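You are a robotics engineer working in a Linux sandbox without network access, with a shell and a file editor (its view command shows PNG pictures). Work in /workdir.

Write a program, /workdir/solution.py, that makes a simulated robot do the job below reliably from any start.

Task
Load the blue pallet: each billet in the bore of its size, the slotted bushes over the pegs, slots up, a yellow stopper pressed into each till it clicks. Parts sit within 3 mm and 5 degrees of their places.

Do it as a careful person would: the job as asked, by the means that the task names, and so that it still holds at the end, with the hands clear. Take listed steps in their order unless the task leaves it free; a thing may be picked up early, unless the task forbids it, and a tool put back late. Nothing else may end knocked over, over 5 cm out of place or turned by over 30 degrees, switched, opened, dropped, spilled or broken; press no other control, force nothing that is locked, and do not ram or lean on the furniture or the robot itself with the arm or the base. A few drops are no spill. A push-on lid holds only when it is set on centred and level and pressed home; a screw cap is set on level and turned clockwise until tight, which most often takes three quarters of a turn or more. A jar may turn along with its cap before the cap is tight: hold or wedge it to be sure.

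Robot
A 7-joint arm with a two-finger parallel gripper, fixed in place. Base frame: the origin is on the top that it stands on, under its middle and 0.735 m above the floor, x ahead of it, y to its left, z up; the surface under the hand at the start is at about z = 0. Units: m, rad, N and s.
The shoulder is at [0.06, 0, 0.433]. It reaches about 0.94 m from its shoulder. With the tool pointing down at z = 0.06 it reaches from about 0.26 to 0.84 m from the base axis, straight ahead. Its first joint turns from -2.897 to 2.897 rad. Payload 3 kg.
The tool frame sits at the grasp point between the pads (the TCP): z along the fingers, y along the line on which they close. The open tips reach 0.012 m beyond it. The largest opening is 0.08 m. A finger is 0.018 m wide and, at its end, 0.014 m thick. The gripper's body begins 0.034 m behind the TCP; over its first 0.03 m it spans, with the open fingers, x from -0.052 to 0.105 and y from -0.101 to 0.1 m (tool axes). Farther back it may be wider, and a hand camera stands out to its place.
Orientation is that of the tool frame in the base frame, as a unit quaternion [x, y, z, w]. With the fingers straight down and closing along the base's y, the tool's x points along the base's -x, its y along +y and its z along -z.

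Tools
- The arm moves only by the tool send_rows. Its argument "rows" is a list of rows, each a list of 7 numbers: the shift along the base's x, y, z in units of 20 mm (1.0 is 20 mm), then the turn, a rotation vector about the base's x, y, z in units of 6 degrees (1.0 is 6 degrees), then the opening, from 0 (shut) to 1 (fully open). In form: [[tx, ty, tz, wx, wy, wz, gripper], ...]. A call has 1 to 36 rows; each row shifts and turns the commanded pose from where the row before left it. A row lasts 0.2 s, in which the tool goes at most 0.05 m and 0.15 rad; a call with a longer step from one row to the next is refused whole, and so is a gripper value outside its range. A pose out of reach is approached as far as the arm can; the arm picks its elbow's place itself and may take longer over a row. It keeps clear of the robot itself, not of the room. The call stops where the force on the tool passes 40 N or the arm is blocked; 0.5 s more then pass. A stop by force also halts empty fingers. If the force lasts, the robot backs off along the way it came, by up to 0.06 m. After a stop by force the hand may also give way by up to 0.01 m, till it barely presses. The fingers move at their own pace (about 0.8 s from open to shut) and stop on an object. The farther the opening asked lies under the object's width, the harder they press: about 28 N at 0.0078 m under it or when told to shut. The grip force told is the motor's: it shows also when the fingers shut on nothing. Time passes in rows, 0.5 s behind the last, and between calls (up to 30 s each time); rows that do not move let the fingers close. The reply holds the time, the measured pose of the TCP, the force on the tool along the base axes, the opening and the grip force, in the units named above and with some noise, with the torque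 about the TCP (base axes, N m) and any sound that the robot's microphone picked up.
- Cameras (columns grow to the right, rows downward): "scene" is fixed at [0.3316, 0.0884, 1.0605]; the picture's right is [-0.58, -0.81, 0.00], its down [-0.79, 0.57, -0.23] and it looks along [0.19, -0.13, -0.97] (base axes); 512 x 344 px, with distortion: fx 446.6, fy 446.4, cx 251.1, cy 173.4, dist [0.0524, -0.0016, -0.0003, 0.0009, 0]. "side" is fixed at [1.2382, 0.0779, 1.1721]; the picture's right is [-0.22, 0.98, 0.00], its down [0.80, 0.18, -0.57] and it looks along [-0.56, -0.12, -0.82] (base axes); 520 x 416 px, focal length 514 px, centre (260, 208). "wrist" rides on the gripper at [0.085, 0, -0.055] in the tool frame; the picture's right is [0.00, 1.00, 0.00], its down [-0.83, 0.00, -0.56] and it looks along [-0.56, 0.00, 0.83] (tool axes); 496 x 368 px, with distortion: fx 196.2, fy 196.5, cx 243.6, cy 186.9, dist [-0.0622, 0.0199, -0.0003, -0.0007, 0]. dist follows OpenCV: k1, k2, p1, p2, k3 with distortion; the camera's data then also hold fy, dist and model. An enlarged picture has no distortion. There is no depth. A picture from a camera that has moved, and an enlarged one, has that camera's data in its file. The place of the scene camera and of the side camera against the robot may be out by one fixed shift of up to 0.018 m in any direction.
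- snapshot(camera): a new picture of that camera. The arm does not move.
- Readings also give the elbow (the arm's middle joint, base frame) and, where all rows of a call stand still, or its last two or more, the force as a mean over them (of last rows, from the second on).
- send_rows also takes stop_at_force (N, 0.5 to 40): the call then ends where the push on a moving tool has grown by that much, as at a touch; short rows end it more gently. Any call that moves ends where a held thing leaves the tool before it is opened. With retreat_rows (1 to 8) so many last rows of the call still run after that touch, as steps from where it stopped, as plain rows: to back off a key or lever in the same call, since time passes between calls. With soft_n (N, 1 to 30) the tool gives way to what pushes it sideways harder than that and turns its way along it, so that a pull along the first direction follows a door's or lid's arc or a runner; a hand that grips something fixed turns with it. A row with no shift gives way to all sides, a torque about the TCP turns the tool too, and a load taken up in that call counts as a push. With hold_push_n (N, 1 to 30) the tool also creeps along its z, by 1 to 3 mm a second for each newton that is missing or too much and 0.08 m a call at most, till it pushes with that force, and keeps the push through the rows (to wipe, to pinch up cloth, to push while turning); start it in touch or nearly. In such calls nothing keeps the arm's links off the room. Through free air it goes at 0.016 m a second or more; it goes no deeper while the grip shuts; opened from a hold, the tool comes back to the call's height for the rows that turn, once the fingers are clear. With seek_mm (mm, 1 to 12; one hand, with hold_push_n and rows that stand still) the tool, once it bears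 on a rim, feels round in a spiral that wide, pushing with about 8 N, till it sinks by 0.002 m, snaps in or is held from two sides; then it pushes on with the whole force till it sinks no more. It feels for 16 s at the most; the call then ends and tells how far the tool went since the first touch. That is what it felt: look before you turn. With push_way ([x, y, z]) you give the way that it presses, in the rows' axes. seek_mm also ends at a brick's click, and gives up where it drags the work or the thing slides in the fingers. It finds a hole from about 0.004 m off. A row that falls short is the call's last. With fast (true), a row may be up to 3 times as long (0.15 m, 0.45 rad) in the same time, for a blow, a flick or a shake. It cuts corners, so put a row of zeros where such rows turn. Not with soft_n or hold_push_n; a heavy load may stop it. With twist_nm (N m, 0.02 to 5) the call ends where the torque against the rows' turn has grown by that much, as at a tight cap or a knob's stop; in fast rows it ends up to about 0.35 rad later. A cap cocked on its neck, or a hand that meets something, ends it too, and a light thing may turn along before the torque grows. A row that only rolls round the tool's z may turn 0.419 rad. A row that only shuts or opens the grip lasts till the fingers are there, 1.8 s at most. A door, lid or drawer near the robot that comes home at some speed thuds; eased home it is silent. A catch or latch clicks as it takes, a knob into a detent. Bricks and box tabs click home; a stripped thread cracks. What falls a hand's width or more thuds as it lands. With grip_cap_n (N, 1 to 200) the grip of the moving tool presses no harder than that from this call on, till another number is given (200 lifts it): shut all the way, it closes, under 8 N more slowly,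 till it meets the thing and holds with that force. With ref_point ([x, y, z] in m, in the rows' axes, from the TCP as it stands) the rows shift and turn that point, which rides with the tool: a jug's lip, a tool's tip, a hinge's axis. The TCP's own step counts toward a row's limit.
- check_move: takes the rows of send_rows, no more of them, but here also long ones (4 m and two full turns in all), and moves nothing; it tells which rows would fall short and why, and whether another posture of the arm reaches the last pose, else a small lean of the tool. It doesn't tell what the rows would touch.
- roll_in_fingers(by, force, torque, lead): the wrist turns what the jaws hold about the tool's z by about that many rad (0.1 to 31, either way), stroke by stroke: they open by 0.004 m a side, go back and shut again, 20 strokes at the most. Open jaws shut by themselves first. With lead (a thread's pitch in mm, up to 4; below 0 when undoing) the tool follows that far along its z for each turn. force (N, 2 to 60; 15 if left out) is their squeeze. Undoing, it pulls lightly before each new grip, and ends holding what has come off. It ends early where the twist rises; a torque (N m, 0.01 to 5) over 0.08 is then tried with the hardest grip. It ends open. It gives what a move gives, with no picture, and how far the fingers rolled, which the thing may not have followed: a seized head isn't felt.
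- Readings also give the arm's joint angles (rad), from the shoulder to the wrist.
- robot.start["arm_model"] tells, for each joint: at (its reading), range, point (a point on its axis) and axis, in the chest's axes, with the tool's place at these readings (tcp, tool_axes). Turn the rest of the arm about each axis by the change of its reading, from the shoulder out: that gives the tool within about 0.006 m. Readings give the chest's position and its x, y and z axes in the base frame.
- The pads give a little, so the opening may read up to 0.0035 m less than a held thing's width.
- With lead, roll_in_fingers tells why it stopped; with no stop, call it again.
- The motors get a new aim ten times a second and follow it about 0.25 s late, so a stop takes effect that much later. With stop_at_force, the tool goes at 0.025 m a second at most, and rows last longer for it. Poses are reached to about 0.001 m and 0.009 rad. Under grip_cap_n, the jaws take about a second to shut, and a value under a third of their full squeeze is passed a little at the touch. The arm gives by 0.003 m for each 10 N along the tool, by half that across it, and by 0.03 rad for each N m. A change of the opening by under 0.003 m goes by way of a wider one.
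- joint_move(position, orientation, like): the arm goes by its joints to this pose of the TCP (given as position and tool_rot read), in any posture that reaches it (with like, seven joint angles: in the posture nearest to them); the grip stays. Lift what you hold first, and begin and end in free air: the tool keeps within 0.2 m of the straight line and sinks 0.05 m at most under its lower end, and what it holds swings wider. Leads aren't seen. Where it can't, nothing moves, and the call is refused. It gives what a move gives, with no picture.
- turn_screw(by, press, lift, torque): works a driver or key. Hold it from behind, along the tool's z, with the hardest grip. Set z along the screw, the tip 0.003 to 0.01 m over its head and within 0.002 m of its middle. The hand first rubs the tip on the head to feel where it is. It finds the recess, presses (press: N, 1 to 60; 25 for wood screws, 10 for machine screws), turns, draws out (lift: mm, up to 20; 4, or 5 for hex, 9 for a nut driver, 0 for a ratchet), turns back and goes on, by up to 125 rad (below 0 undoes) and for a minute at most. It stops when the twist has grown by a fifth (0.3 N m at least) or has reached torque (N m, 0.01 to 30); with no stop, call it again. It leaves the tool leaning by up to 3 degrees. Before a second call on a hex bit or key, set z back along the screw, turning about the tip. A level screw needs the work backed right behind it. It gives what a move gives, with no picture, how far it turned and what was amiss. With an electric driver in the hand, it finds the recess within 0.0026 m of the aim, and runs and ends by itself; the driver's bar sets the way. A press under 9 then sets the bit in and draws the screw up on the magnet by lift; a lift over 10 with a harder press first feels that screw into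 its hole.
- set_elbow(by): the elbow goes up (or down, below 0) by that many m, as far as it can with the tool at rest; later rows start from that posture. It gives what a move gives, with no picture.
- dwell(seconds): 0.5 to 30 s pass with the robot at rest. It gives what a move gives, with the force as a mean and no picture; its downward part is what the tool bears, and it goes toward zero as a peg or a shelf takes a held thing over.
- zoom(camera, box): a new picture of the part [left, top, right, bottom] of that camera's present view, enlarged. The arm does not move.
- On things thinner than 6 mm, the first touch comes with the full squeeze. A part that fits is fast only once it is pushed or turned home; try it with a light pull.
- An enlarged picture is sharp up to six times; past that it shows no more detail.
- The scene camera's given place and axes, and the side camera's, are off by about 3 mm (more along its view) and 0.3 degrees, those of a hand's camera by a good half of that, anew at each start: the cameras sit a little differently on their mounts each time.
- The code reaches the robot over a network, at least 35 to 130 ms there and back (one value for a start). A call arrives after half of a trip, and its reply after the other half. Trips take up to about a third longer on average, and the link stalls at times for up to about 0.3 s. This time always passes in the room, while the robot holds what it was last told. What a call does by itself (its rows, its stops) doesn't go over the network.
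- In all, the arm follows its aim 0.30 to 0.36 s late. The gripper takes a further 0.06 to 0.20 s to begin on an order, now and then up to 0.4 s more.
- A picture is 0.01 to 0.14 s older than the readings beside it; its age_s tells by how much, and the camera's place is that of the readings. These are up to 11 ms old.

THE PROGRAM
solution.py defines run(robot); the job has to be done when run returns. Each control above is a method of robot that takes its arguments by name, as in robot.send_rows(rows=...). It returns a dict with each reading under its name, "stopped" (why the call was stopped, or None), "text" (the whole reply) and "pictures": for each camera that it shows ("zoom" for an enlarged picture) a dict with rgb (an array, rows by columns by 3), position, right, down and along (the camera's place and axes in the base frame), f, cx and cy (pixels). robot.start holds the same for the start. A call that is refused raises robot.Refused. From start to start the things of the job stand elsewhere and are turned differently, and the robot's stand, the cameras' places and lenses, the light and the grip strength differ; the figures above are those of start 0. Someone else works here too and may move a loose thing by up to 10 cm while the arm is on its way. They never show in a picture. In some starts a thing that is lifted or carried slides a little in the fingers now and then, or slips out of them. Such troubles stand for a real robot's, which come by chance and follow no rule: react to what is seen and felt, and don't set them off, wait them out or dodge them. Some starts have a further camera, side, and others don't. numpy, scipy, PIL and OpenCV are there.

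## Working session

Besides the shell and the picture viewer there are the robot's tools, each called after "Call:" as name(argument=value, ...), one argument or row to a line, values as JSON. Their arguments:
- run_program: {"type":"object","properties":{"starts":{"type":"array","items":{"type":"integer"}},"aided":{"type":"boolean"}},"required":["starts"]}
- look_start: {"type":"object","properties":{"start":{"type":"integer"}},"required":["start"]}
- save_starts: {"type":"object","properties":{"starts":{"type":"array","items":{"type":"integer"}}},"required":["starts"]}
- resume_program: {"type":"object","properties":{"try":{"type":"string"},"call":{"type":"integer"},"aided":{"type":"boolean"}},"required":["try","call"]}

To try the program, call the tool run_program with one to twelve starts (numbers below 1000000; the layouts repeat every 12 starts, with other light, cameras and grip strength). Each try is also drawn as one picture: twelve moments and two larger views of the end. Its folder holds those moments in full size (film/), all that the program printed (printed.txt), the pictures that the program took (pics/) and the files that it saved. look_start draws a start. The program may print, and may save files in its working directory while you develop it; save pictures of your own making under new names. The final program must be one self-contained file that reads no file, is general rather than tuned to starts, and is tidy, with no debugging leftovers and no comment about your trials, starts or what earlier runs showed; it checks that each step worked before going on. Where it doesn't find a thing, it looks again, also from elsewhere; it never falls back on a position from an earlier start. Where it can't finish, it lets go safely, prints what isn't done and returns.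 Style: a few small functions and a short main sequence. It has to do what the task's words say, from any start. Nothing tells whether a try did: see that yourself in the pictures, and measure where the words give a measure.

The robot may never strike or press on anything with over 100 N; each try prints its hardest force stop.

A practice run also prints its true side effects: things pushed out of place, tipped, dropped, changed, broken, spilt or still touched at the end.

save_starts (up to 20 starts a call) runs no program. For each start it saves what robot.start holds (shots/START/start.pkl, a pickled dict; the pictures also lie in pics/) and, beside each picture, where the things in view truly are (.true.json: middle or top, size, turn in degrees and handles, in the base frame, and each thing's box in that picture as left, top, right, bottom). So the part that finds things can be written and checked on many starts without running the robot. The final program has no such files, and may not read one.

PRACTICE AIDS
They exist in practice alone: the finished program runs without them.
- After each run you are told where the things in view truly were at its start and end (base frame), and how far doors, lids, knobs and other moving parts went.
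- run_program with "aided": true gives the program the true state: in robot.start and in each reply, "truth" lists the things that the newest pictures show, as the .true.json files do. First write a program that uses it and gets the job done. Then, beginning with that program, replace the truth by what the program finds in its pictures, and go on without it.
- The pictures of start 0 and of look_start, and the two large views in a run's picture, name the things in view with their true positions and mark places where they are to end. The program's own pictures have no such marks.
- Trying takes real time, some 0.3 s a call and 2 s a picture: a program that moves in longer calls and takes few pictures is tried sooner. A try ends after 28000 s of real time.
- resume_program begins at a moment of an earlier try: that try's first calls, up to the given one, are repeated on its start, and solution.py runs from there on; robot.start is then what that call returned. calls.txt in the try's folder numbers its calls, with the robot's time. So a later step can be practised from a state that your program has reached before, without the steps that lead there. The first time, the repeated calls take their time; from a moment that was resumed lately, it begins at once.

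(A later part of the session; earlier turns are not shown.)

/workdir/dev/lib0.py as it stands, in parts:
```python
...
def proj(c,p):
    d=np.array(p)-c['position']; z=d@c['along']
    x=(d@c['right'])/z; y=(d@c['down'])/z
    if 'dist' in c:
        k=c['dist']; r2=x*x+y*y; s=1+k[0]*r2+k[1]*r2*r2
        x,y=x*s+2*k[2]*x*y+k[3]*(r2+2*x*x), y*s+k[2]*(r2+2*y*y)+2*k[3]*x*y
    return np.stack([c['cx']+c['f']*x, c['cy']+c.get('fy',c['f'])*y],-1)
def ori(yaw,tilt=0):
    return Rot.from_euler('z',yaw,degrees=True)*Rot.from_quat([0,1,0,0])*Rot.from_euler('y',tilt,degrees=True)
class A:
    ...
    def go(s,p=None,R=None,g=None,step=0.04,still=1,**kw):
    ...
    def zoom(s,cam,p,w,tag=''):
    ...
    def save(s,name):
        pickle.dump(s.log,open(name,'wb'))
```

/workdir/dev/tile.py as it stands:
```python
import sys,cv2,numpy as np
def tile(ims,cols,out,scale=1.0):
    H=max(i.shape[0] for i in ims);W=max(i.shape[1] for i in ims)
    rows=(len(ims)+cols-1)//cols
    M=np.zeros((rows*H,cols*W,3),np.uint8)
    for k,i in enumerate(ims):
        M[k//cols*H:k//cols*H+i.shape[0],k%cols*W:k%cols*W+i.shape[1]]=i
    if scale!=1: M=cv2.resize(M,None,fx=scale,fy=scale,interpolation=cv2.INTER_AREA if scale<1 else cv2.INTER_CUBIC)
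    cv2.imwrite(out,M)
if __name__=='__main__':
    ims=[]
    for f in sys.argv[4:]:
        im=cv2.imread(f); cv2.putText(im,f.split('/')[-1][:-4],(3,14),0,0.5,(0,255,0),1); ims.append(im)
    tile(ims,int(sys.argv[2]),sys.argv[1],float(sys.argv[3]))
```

View /workdir/dev/a.png

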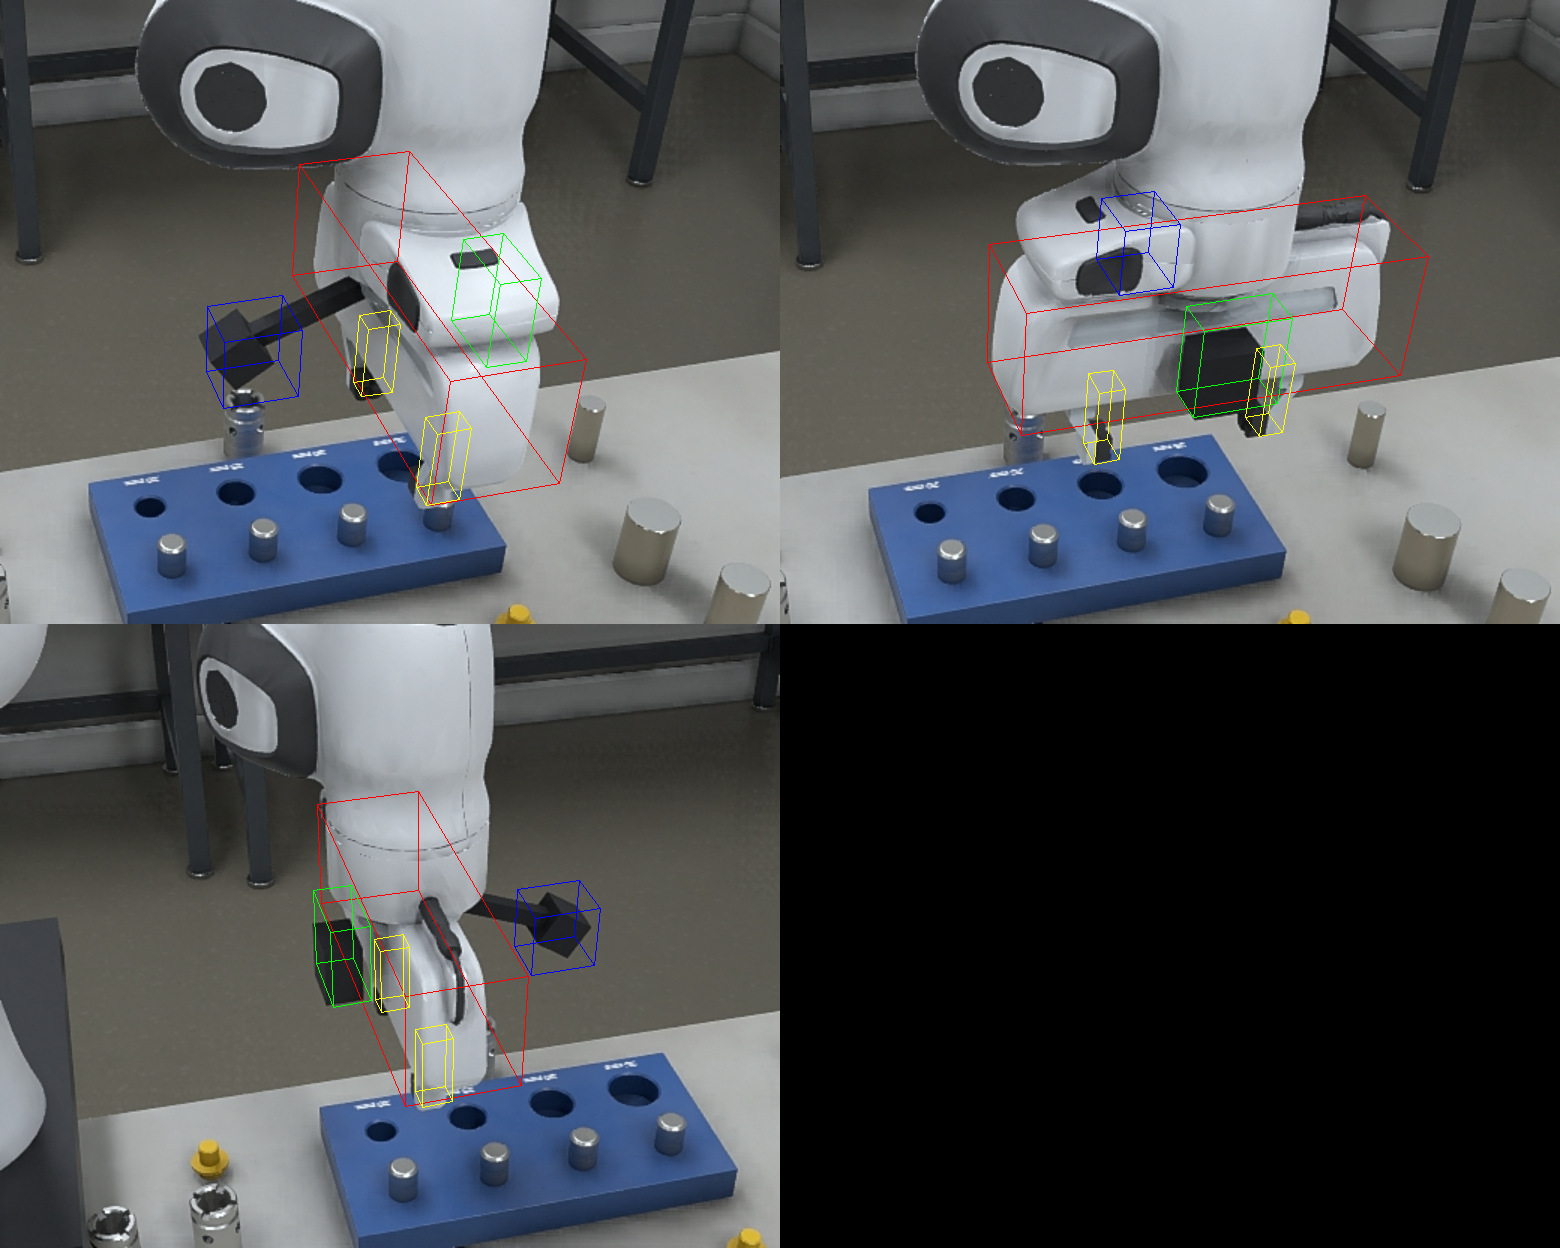

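```bash
cd /workdir; python3 - <<'E'
import pickle,numpy as np
from scipy.spatial.transform import Rotation as Rot
np.set_printoptions(precision=4,suppress=True)
for s in range(20):
    st=pickle.load(open(f'shots/{s}/start.pkl','rb')); c=st['pictures']['wrist']
    R=Rot.from_quat(st['tool_rot']).inv()
    print(s,R.apply(c['position']-st['position']),R.apply(c['right']),R.apply(c['along']),c['f'],c['cx'],c['cy'],c['dist'][:2],st['chest position'])
E
cat dev/lib0.py > solution.py; cat >> solution.py <<'E'
def look(a,p,yaw,d,tilt=0):
    R=ori(yaw,tilt)
    tcp=np.array(p)-R.apply(np.array([.085,0,-.055])+d*np.array([-.4,0,.916]))
    cur=a.yaw
    n=int(np.ceil(abs(yaw-cur)/90))
    p0=a.p
    for i in range(1,n):
        a.go(p0+(tcp-p0)*i/n,ori(cur+(yaw-cur)*i/n,tilt),still=0)
    a.go(tcp,R,still=2); a.yaw=yaw
def run(robot):
    a=A(robot); a.yaw=0
    P=np.array((0.54,-0.025,0.03))
    for yaw in (-90,0,90,180):
        look(a,P,yaw,0.24)
        a.zoom('wrist',P,150,'pallet')
        a.zoom('wrist',P+(.06,0,0),75,'pallet')
        a.zoom('wrist',P-(.06,0,0),75,'pallet')
    for yaw in (170,80,-10):
        p=np.array((0.495,-0.15,0.025))
        look(a,p,yaw,0.17)
        a.zoom('wrist',(0.464,-0.16,0.025),55,'bush')
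        a.zoom('wrist',(0.525,-0.144,0.013),42,'stopper')
    for yaw in (0,90):
        p=np.array((0.72,-0.05,0.025))
        look(a,p,yaw,0.17)
        a.zoom('wrist',(0.728,-0.026,0.025),55,'b25')
    a.save('d1.pkl')
E
```

```text
0 [ 0.0851  0.0008 -0.0545] [ 0.0001  1.     -0.0002] [-0.5618  0.0002  0.8273] 196.2 243.6 186.9 [-0.0622  0.0199] [-0.0001, 0.0001, 0.433]
1 [ 0.0844  0.0008 -0.0541] [-0.0009  1.     -0.0006] [-0.5626  0.      0.8268] 196.2 243.6 186.9 [-0.0622  0.0199] [-0.0001, -0.0001, 0.4328]
2 [ 0.0843 -0.0011 -0.0544] [0.0021 1.     0.0001] [-0.5628  0.0011  0.8266] 196.2 243.6 186.9 [-0.0622  0.0199] [0.0, -0.0, 0.4329]
3 [ 0.0848 -0.0011 -0.0542] [ 0.0004  1.     -0.001 ] [-0.5633  0.0011  0.8262] 196.2 243.6 186.9 [-0.0622  0.0199] [-0.0, -0.0, 0.4329]
4 [ 0.0862  0.0006 -0.0543] [-0.0028  1.      0.0007] [-0.5626 -0.0022  0.8267] 196.2 243.6 186.9 [-0.0622  0.0199] [0.0, 0.0001, 0.4328]
5 [ 0.0855  0.0007 -0.0549] [0.001 1.    0.   ] [-0.563   0.0006  0.8264] 196.2 243.6 186.9 [-0.0622  0.0199] [0.0001, -0.0001, 0.4331]
6 [ 0.0863 -0.0002 -0.0543] [ 0.0007  1.     -0.001 ] [-0.5623  0.0012  0.8269] 196.2 243.6 186.9 [-0.0622  0.0199] [-0.0001, -0.0001, 0.4331]
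7 [ 0.0853  0.0006 -0.0545] [0.0011 1.     0.0002] [-0.5621  0.0003  0.8271] 196.2 243.6 186.9 [-0.0622  0.0199] [0.0001, 0.0001, 0.433]
8 [ 0.0841 -0.0001 -0.0545] [0.0011 1.     0.0005] [-0.5611  0.0002  0.8277] 196.2 243.6 186.9 [-0.0622  0.0199] [0.0, -0.0001, 0.433]
9 [ 0.0846 -0.0009 -0.0541] [-0.0036  1.      0.0007] [-0.5629 -0.0026  0.8265] 196.2 243.6 186.9 [-0.0622  0.0199] [0.0001, 0.0, 0.433]
10 [ 0.0846  0.0008 -0.0543] [-0.0001  1.      0.001 ] [-0.5627 -0.0009  0.8266] 196.2 243.6 186.9 [-0.0622  0.0199] [-0.0001, -0.0001, 0.4331]
11 [ 0.0842 -0.001  -0.0545] [ 0.      1.     -0.0004] [-0.5622  0.0003  0.827 ] 196.2 243.6 186.9 [-0.0622  0.0199] [0.0, -0.0002, 0.433]
12 [ 0.0857  0.0008 -0.0545] [0.0009 1.     0.0015] [-0.5614 -0.0008  0.8275] 196.2 243.6 186.9 [-0.0622  0.0199] [-0.0001, -0.0002, 0.4329]
13 [ 0.0844  0.0009 -0.0547] [-0.0014  1.     -0.0003] [-0.5638 -0.0005  0.826 ] 196.2 243.6 186.9 [-0.0622  0.0199] [-0.0001, 0.0002, 0.4332]
14 [ 0.086   0.0008 -0.0546] [-0.0015  1.      0.0003] [-0.5631 -0.001   0.8264] 196.2 243.6 186.9 [-0.0622  0.0199] [-0.0003, 0.0001, 0.4331]
15 [ 0.0851 -0.0005 -0.0547] [-0.0014  1.      0.0018] [-0.5622 -0.0023  0.8271] 196.2 243.6 186.9 [-0.0622  0.0199] [0.0001, 0.0, 0.4329]
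16 [ 0.0851  0.001  -0.0545] [ 0.0009  1.     -0.0005] [-0.5623  0.0009  0.827 ] 196.2 243.6 186.9 [-0.0622  0.0199] [-0.0001, 0.0, 0.433]
17 [ 0.0858 -0.0004 -0.0547] [-0.001   1.     -0.0009] [-0.561   0.0001  0.8278] 196.2 243.6 186.9 [-0.0622  0.0199] [0.0001, 0.0001, 0.4329]
18 [ 0.0851 -0.0009 -0.0542] [-0.0009  1.     -0.0016] [-0.5641  0.0009  0.8257] 196.2 243.6 186.9 [-0.0622  0.0199] [-0.0001, -0.0002, 0.4331]
19 [ 0.0844  0.0007 -0.0546] [0.0008 1.     0.0008] [-0.5629 -0.0002  0.8265] 196.2 243.6 186.9 [-0.0622  0.0199] [0.0002, 0.0003, 0.433]
```

Call:
run_program(
  starts=[2],
)

```text
start 2: the program ran to its end; ended at 32 s after 29 calls; force stops 0; side effects: none; picture: runs/006_start2/film.png
truly, at the start (base frame, m): thirty five millimetre billet middle [0.908, 0.039, 0.025], turned -1.0 degrees; thirty millimetre billet middle [0.803, -0.108, 0.025], turned -6.0 degrees; twenty five millimetre billet middle [0.728, -0.026, 0.025], turned 103.0 degrees; twenty millimetre billet middle [0.709, -0.081, 0.025], turned -167.0 degrees; slotted bush middle [0.464, -0.16, 0.025], turned 78.0 degrees; slotted bush middle [0.322, -0.287, 0.025], turned 53.0 degrees; slotted bush middle [0.298, -0.043, 0.025], turned 157.0 degrees; slotted bush middle [0.533, 0.076, 0.025], turned 81.0 degrees; bush stopper middle [0.713, 0.059, 0.013], turned -95.0 degrees; bush stopper middle [0.525, -0.144, 0.013], turned 40.0 degrees; bush stopper middle [0.376, -0.125, 0.013], turned -118.0 degrees; bush stopper middle [0.564, -0.237, 0.013], turned -13.0 degrees; parts pallet middle [0.54, -0.025, 0.026], turned -180.0 degrees
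truly, at the end (base frame, m): thirty five millimetre billet middle [0.908, 0.039, 0.025], turned -1.0 degrees; thirty millimetre billet middle [0.803, -0.108, 0.025], turned -6.0 degrees; twenty five millimetre billet middle [0.728, -0.026, 0.025], turned 103.0 degrees; twenty millimetre billet middle [0.709, -0.081, 0.025], turned -167.0 degrees; slotted bush middle [0.464, -0.16, 0.025], turned 78.0 degrees; slotted bush middle [0.322, -0.287, 0.025], turned 53.0 degrees; slotted bush middle [0.298, -0.043, 0.025], turned 157.0 degrees; slotted bush middle [0.533, 0.076, 0.025], turned 81.0 degrees; bush stopper middle [0.713, 0.059, 0.013], turned -95.0 degrees; bush stopper middle [0.525, -0.144, 0.013], turned 40.0 degrees; bush stopper middle [0.376, -0.125, 0.013], turned -118.0 degrees; bush stopper middle [0.564, -0.237, 0.013], turned -13.0 degrees; parts pallet middle [0.54, -0.025, 0.026], turned -180.0 degrees; bore plug middle [0.435, -0.265, 0.018], turned 90.0 degrees; pulse button middle [0.492, -0.355, 0.075], slid to -0.0 (shut 0.0, open 0.004); bore plug middle [0.4, -0.245, 0.018], turned 90.0 degrees
truly, parts that move: pulse button slides from 0 (shut) to 4 (open) mm: -0 at the start, -0 to -0 on the way, -0 at the end; vice jaw slides from 0 (shut) to 36 (open) mm: 0 at the start, 0 to 0 on the way, 0 at the end
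go [ 0.54   -0.014   0.1948] err [0.2 0.9 0.2] 0.20 deg None [0.166, 0.26, -0.178, 2.461, 0.115, 0.429, 1.457] [-0.1, 0.0, -0.3] 0.0797
go [ 0.529  -0.025   0.1948] err [ 0.2 -1.5  1.3] 0.28 deg None [-0.119, 0.23, 0.058, 2.498, -0.026, 0.415, -0.038] [-0.3, 0.5, -0.3] 0.0797
go [ 0.54   -0.036   0.1948] err [ 0.9  1.3 -1.2] 0.26 deg None [-0.398, 0.276, 0.298, 2.454, -0.187, 0.429, -1.51] [-0.7, 0.6, -0.4] 0.0797
go [ 0.551  -0.025   0.1948] err [-1.  -1.2  0.3] 0.28 deg None [-0.667, 0.333, 0.565, 2.414, -0.4, 0.475, -2.906] [0.3, -0.1, 0.6] 0.0797
go [ 0.4783 -0.147   0.1257] err [2.3 0.3 0.7] 0.53 deg None [-0.775, 0.435, 0.332, 2.512, -0.546, 0.253, -2.909] [-0.8, 0.0, -0.1] 0.0797
go [ 0.498  -0.1333  0.1257] err [-2.2 -1.  -1.1] 0.38 deg None [-0.389, 0.421, 0.068, 2.499, -0.117, 0.23, -1.611] [0.5, 0.3, 0.0] 0.0797
go [ 0.5117 -0.153   0.1257] err [-0.  -0.3 -0.5] 0.21 deg None [-0.035, 0.464, -0.229, 2.423, 0.37, 0.284, -0.421] [0.6, 0.3, 0.5] 0.0797
go [ 0.737  -0.05    0.1257] err [-1.2  0.7 -0.9] 0.34 deg None [0.11, 0.846, -0.202, 1.646, 0.234, 0.672, -0.208] [0.3, -0.2, -0.5] 0.0797
go [ 0.72   -0.033   0.1257] err [1.1 0.  1.9] 0.23 deg None [-0.155, 0.792, 0.112, 1.724, -0.136, 0.634, -1.532] [-0.8, 0.6, -0.4] 0.0797
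```

```bash
cd /workdir; python3 dev/tile.py dev/a.png 5 0.7 $(ls runs/006_start2/pics/*.png | grep -v 000_)
```

```text
(no output)
```

View /workdir/dev/a.png

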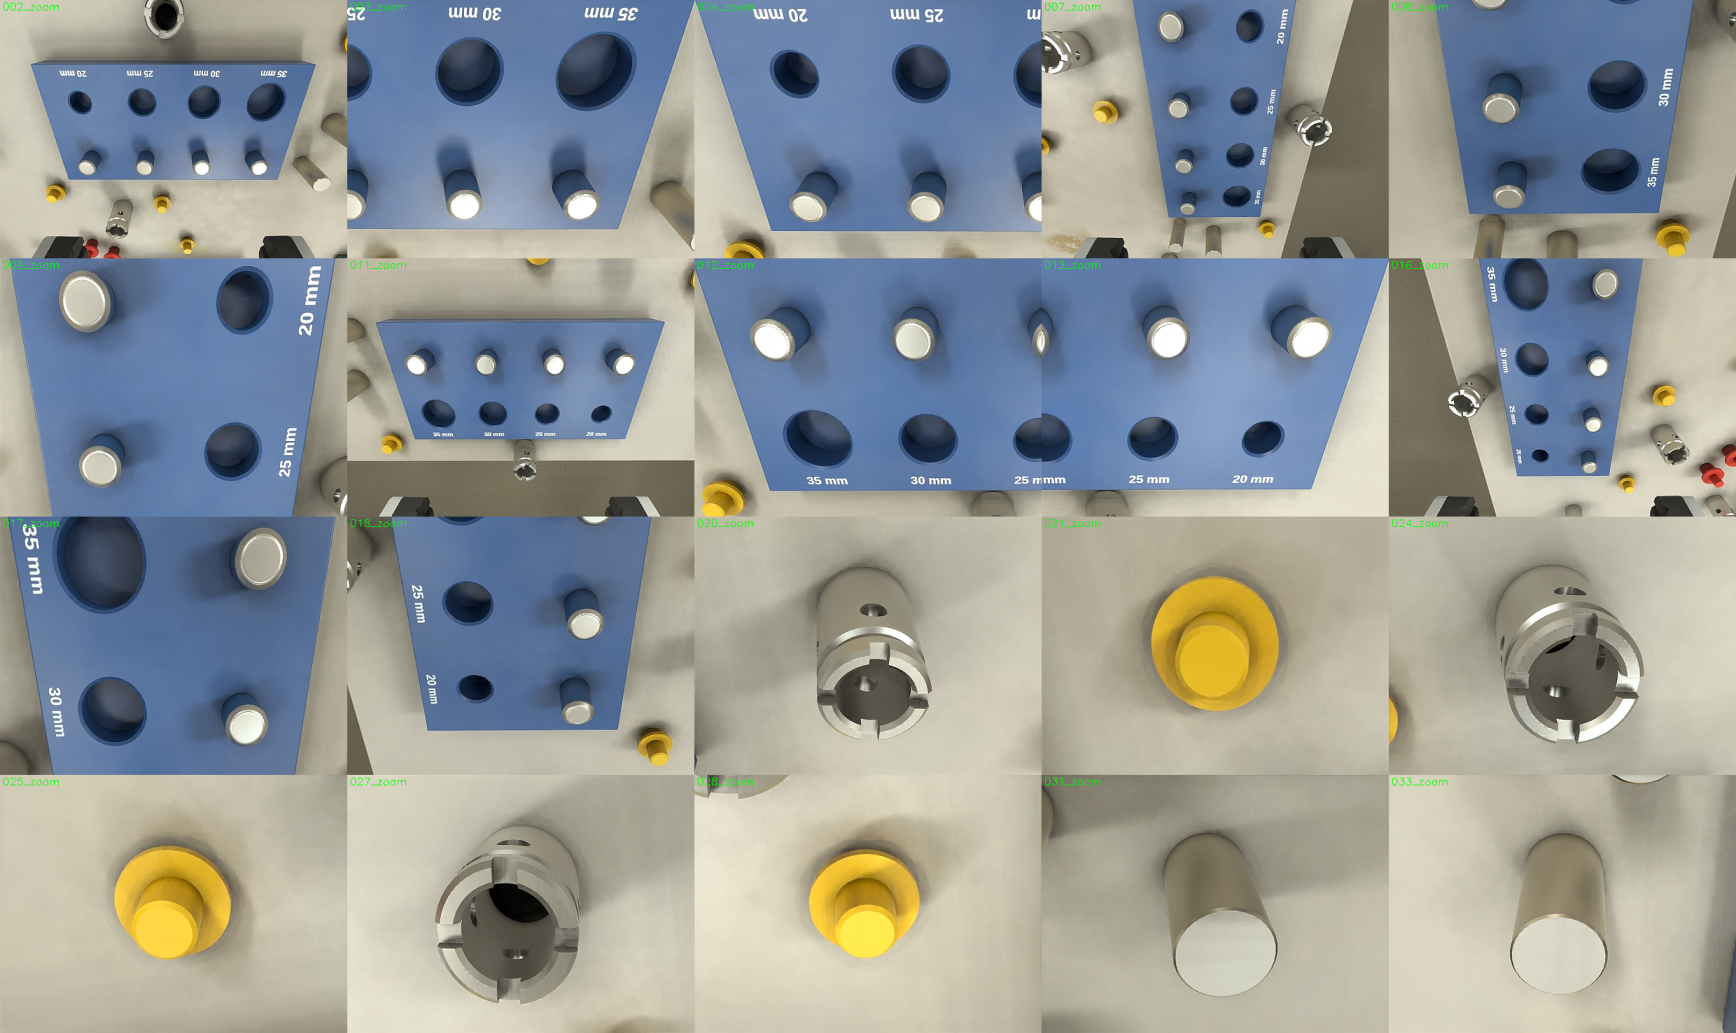

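```bash
cd /workdir; cat > dev/rect.py <<'E'
import pickle,numpy as np,sys,cv2
sys.path.insert(0,'dev')
from lib0 import *
from tile import tile
L=pickle.load(open('runs/006_start2/d1.pkl','rb'))
def rect(c,ctr,z,w,h,res):
    xs=np.arange(-w,w,res)+ctr[0]; ys=np.arange(-h,h,res)+ctr[1]
    X,Y=np.meshgrid(xs,ys); uv=proj(c,np.stack([X,Y,X*0+z],-1)).astype(np.float32)
    return cv2.remap(c['rgb'][...,::-1].copy(),uv[...,0],uv[...,1],cv2.INTER_CUBIC)
ims=[]
for z in (0.026,0.028,0.030,0.052):
    a=np.mean([rect(L[k][2],(0.54,-0.025),z,0.15,0.08,0.0004) for k in (0,6)],0).astype(np.uint8)
    for x in np.arange(-.14,.15,.01): cv2.line(a,(int((x+.15)/.0004),0),(int((x+.15)/.0004),8),(0,0,255))
    for y in np.arange(-.07,.08,.01): cv2.line(a,(0,int((y+.08)/.0004)),(8,int((y+.08)/.0004)),(0,0,255))
    ims.append(a)
tile(ims,2,'dev/a.png')
E
python3 dev/rect.py
```

```text
(no output)
```

View /workdir/dev/a.png

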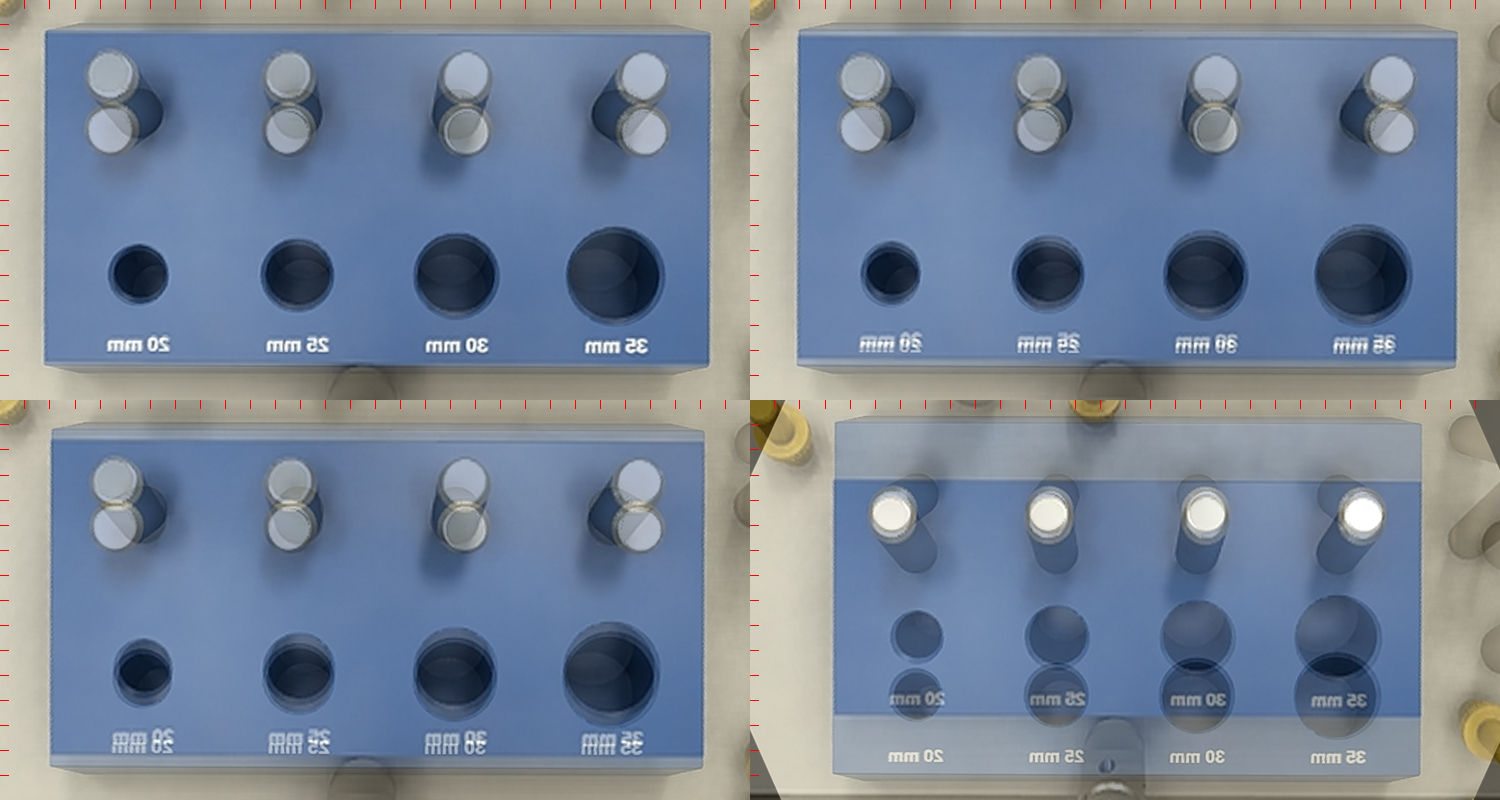

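```bash
cd /workdir; cat > dev/ba.py <<'E'
import pickle,numpy as np,sys,cv2
sys.path.insert(0,'dev')
from lib0 import *
from tile import tile
from scipy.optimize import least_squares
np.set_printoptions(precision=4,suppress=True,linewidth=150)
L=pickle.load(open(sys.argv[1],'rb'))
V=[l for l in L if l[0]=='pallet']
def fixcam(c,e):
    M=np.array([c['right'],c['down'],c['along']]).T
    M2=M@Rot.from_rotvec(e[3:]).as_matrix()
    return dict(c,position=c['position']+M@e[:3],right=M2[:,0],down=M2[:,1],along=M2[:,2])
th=np.linspace(0,2*np.pi,32,endpoint=False); C=np.stack([np.cos(th),np.sin(th),0*th],1); T=np.stack([-np.sin(th),np.cos(th),0*th],1)
names='x y yaw ztop pitch ybore ypeg rbore zbore rpeg zpeg'.split()
def model(m):
    x,y,yaw,zt,pitch,yb,yp,rb,zb,rp,zp=m
    P=[];Tn=[];K=[]
    s=np.linspace(-.9,.9,24)
    for sg in (-1,1):
        P.append(np.stack([s*.13,0*s+sg*.065,0*s+zt],1));Tn.append(np.tile([1,0,0],(24,1)));K+=[0]*24
        P.append(np.stack([0*s+sg*.13,s*.065,0*s+zt],1));Tn.append(np.tile([0,1,0],(24,1)));K+=[0]*24
    for i in range(4):
        P.append(C*(0.01+0.0025*i+rb)+[(i-1.5)*pitch,yb,zt-zb]);Tn.append(T);K+=[1]*32
        P.append(C*rp+[(i-1.5)*pitch,yp,zp]);Tn.append(T);K+=[2]*32
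    R=Rot.from_euler('z',yaw)
    return R.apply(np.vstack(P))+[x,y,0],R.apply(np.vstack(Tn)),np.array(K)
def edges(c,P,Tn,reach):
    uv=proj(c,P); t=proj(c,P+Tn*1e-4)-uv; n=np.stack([-t[:,1],t[:,0]],1); n/=np.linalg.norm(n,axis=1)[:,None]
    sc=c['f']/((P-c['position'])@c['along'])
    s=np.linspace(-1,1,41)[None]*(reach*sc)[:,None]
    Q=(uv[:,None]+n[:,None]*s[...,None]).astype(np.float32)
    im=cv2.GaussianBlur(c['rgb'].astype(np.float32),(0,0),0.7)
    g=np.linalg.norm(cv2.remap(im,Q[...,0]+n[:,None,0].astype('f')*.5,Q[...,1]+n[:,None,1].astype('f')*.5,cv2.INTER_CUBIC)-cv2.remap(im,Q[...,0]-n[:,None,0].astype('f')*.5,Q[...,1]-n[:,None,1].astype('f')*.5,cv2.INTER_CUBIC),axis=2)
    k=g.argmax(1); H,W=im.shape[:2]
    ok=(k>0)&(k<40)&(uv[:,0]>5)&(uv[:,0]<W-5)&(uv[:,1]>5)&(uv[:,1]<H-5)&(g.max(1)>4)
    return Q[np.arange(len(k)),k],n,ok,sc
m=np.array([float(sys.argv[2]),float(sys.argv[3]),0,0.028,0.0625,0.029,-0.034,0.0007,0.0012,0.0075,0.052]); e=np.zeros(8)
def cam(v,e):
    c=fixcam(v[2],e[:6]); c['cx']=c['cx']+e[6]; c['cy']=c['cy']+e[7]; return c
for reach in (0.004,0.003,0.002,0.0015,0.001,0.001):
    P,Tn,K=model(m)
    obs=[edges(cam(v,e),P,Tn,reach) for v in V]
    def res(z):
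        P,_,_=model(z[:11])
        return np.concatenate([(((proj(cam(v,z[11:]),P)-q)*n).sum(1)/sc*1000)[ok] for v,(q,n,ok,sc) in zip(V,obs)])
    r=least_squares(res,np.r_[m,e],loss='cauchy',f_scale=0.2,x_scale=[1e-3]*17+[1,1]); m=r.x[:11]; e=r.x[11:]
    KK=np.concatenate([K[o[2]] for o in obs])
    print(reach,{n:round(x,5) for n,x in zip(names,m.tolist())},e,[round(np.median(np.abs(r.fun[KK==k])),3) for k in range(3)])
for v in V[::3]:
    c=fixcam(v[2],e[:6]); R=Rot.from_quat(v[3]['tool_rot']).inv()
    print('given',R.apply(v[2]['position']-v[3]['position']),R.apply(v[2]['along']),R.apply(v[2]['right']),'fixed',R.apply(c['position']-v[3]['position']),R.apply(c['along']),R.apply(c['right']))
ims=[]
for v in V[:6]:
    im=cv2.resize(v[2]['rgb'][...,::-1],None,fx=1,fy=1).copy()
    for u in proj(cam(v,e),model(m)[0]): cv2.circle(im,tuple(np.round(u*16).astype(int)),8,(0,0,255),-1,cv2.LINE_AA,4)
    ims.append(im)
tile(ims,3,'dev/a.png')
E
python3 dev/ba.py runs/006_start2/d1.pkl 0.54 -0.025
```

```text
0.004 {'x': 0.54074, 'y': -0.02574, 'yaw': 0.0516, 'ztop': 0.0323, 'pitch': 0.06204, 'ybore': 0.0294, 'ypeg': -0.03312, 'rbore': 0.00094, 'zbore': 0.00145, 'rpeg': 0.00754, 'zpeg': 0.05575} [-0.0051  0.0031  0.0006  0.0015  0.0286 -0.0397 -0.4484 -0.2019] [np.float64(0.102), np.float64(0.405), np.float64(0.205)]
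0.003 {'x': 0.54075, 'y': -0.02574, 'yaw': 0.06321, 'ztop': 0.02822, 'pitch': 0.06205, 'ybore': 0.02941, 'ypeg': -0.03313, 'rbore': 0.001, 'zbore': 0.00148, 'rpeg': 0.00765, 'zpeg': 0.05161} [-0.0062  0.0008  0.004   0.0012  0.035  -0.0494 -0.4805 -0.2285] [np.float64(0.126), np.float64(0.389), np.float64(0.191)]
0.002 {'x': 0.54075, 'y': -0.02574, 'yaw': 0.05945, 'ztop': 0.02935, 'pitch': 0.06206, 'ybore': 0.0294, 'ypeg': -0.03314, 'rbore': 0.001, 'zbore': 0.00147, 'rpeg': 0.00765, 'zpeg': 0.05272} [-0.0059  0.0013  0.0031  0.0011  0.0329 -0.0462 -0.4813 -0.2395] [np.float64(0.101), np.float64(0.402), np.float64(0.189)]
0.0015 {'x': 0.54075, 'y': -0.02574, 'yaw': 0.06134, 'ztop': 0.03098, 'pitch': 0.06205, 'ybore': 0.02944, 'ypeg': -0.03314, 'rbore': 0.00095, 'zbore': 0.00151, 'rpeg': 0.00764, 'zpeg': 0.0544} [-0.006   0.0023  0.0017  0.0013  0.034  -0.0478 -0.4819 -0.2246] [np.float64(0.081), np.float64(0.346), np.float64(0.153)]
0.001 {'x': 0.54075, 'y': -0.02574, 'yaw': 0.0561, 'ztop': 0.03392, 'pitch': 0.06206, 'ybore': 0.02966, 'ypeg': -0.03313, 'rbore': 0.00078, 'zbore': 0.00163, 'rpeg': 0.00765, 'zpeg': 0.05733} [-0.0055  0.004  -0.0007  0.0015  0.031  -0.0434 -0.4796 -0.2478] [np.float64(0.094), np.float64(0.252), np.float64(0.153)]
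0.001 {'x': 0.54075, 'y': -0.02575, 'yaw': 0.04858, 'ztop': 0.02889, 'pitch': 0.06207, 'ybore': 0.02988, 'ypeg': -0.0331, 'rbore': 0.00065, 'zbore': 0.00174, 'rpeg': 0.00764, 'zpeg': 0.05235} [-0.0048  0.0012  0.0035  0.0019  0.0269 -0.0372 -0.4678 -0.2705] [np.float64(0.099), np.float64(0.196), np.float64(0.15)]
given [ 0.0841  0.0004 -0.0545] [-0.5619  0.0003  0.8273] [0.0007 1.     0.0001] fixed [ 0.0811 -0.0045 -0.0523] [-0.5597  0.0272  0.8283] [ 0.0466  0.9989 -0.0013]
given [ 0.0845 -0.001  -0.0543] [-0.5628 -0.0001  0.8266] [0.0018 1.     0.0011] fixed [ 0.0815 -0.0058 -0.0522] [-0.5605  0.0268  0.8276] [ 0.0477  0.9989 -0.0002]
given [ 0.086  -0.0008 -0.0545] [-0.5608  0.0003  0.828 ] [0.0008 1.     0.0002] fixed [ 0.083  -0.0056 -0.0523] [-0.5586  0.0271  0.829 ] [ 0.0467  0.9989 -0.0013]
given [ 0.0859  0.0008 -0.0542] [-0.5626  0.0001  0.8268] [0.0011 1.     0.0008] fixed [ 0.0829 -0.004  -0.0521] [-0.5604  0.027   0.8278] [ 0.047   0.9989 -0.0006]
```

View /workdir/dev/a.png

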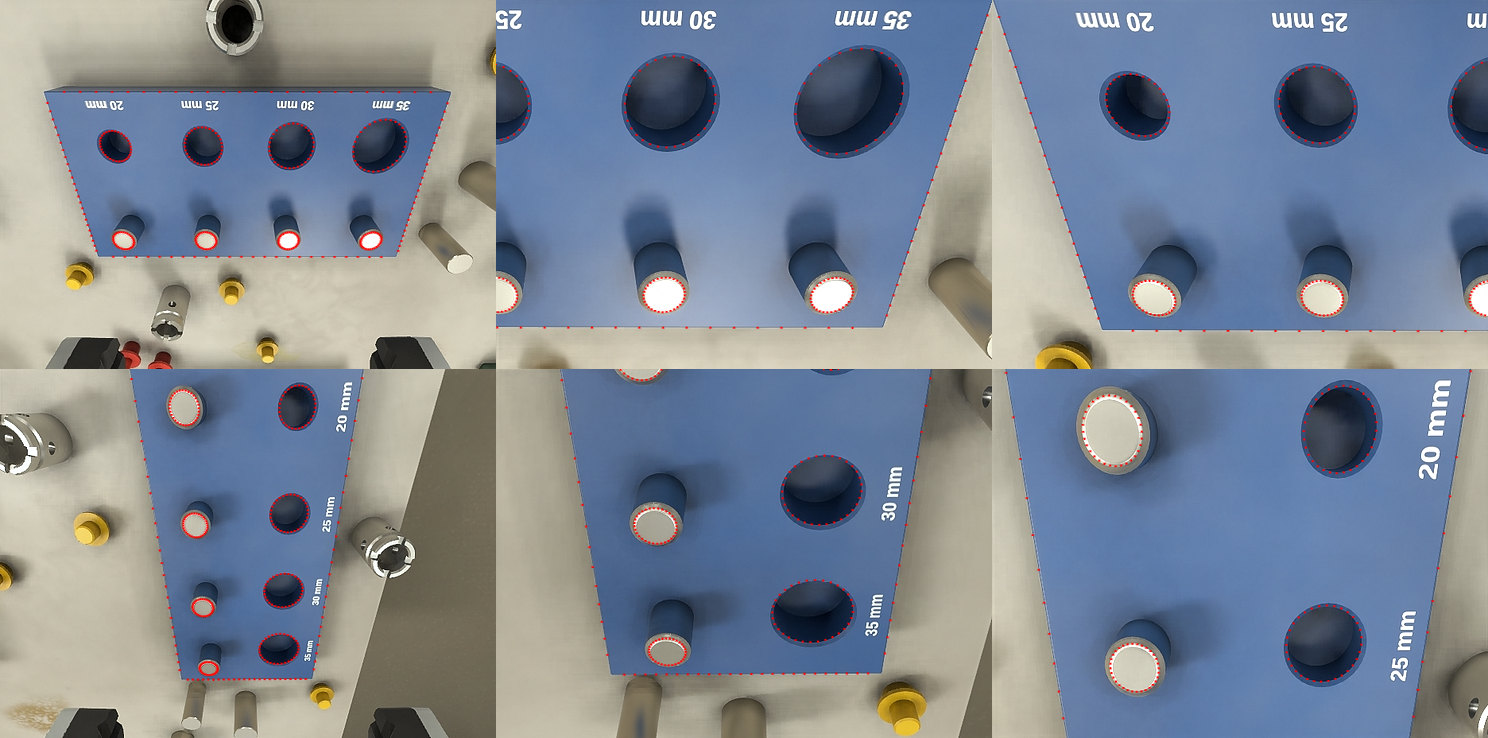

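```bash
cd /workdir; cat dev/lib0.py > solution.py; cat >> solution.py <<'E'
def look(a,p,yaw,d,tilt=0):
    R=ori(yaw,tilt)
    tcp=np.array(p)-R.apply(np.array([.085,0,-.055])+d*np.array([-.4,0,.916]))
    cur=a.yaw
    n=int(np.ceil(abs(yaw-cur)/90))
    p0=a.p
    for i in range(1,n):
        a.go(p0+(tcp-p0)*i/n,ori(cur+(yaw-cur)*i/n,tilt),still=0)
    a.go(tcp,R,still=3); a.yaw=yaw
def run(robot):
    a=A(robot); a.yaw=0
    P=np.array((0.54,-0.025,0.03))
    for yaw,d,t in ((0,.2,0),(0,.3,-15),(-80,.2,20),(-80,.3,-15),(0,.2,20),(90,.2,0),(90,.3,20),(90,.25,-20),(170,.2,0),(170,.3,20),(170,.2,-15)):
        look(a,P,yaw,d,t)
        a.zoom('wrist',P,140*.24/d,'pallet')
    a.save('d1.pkl')
E
```

```text
(no output)
```

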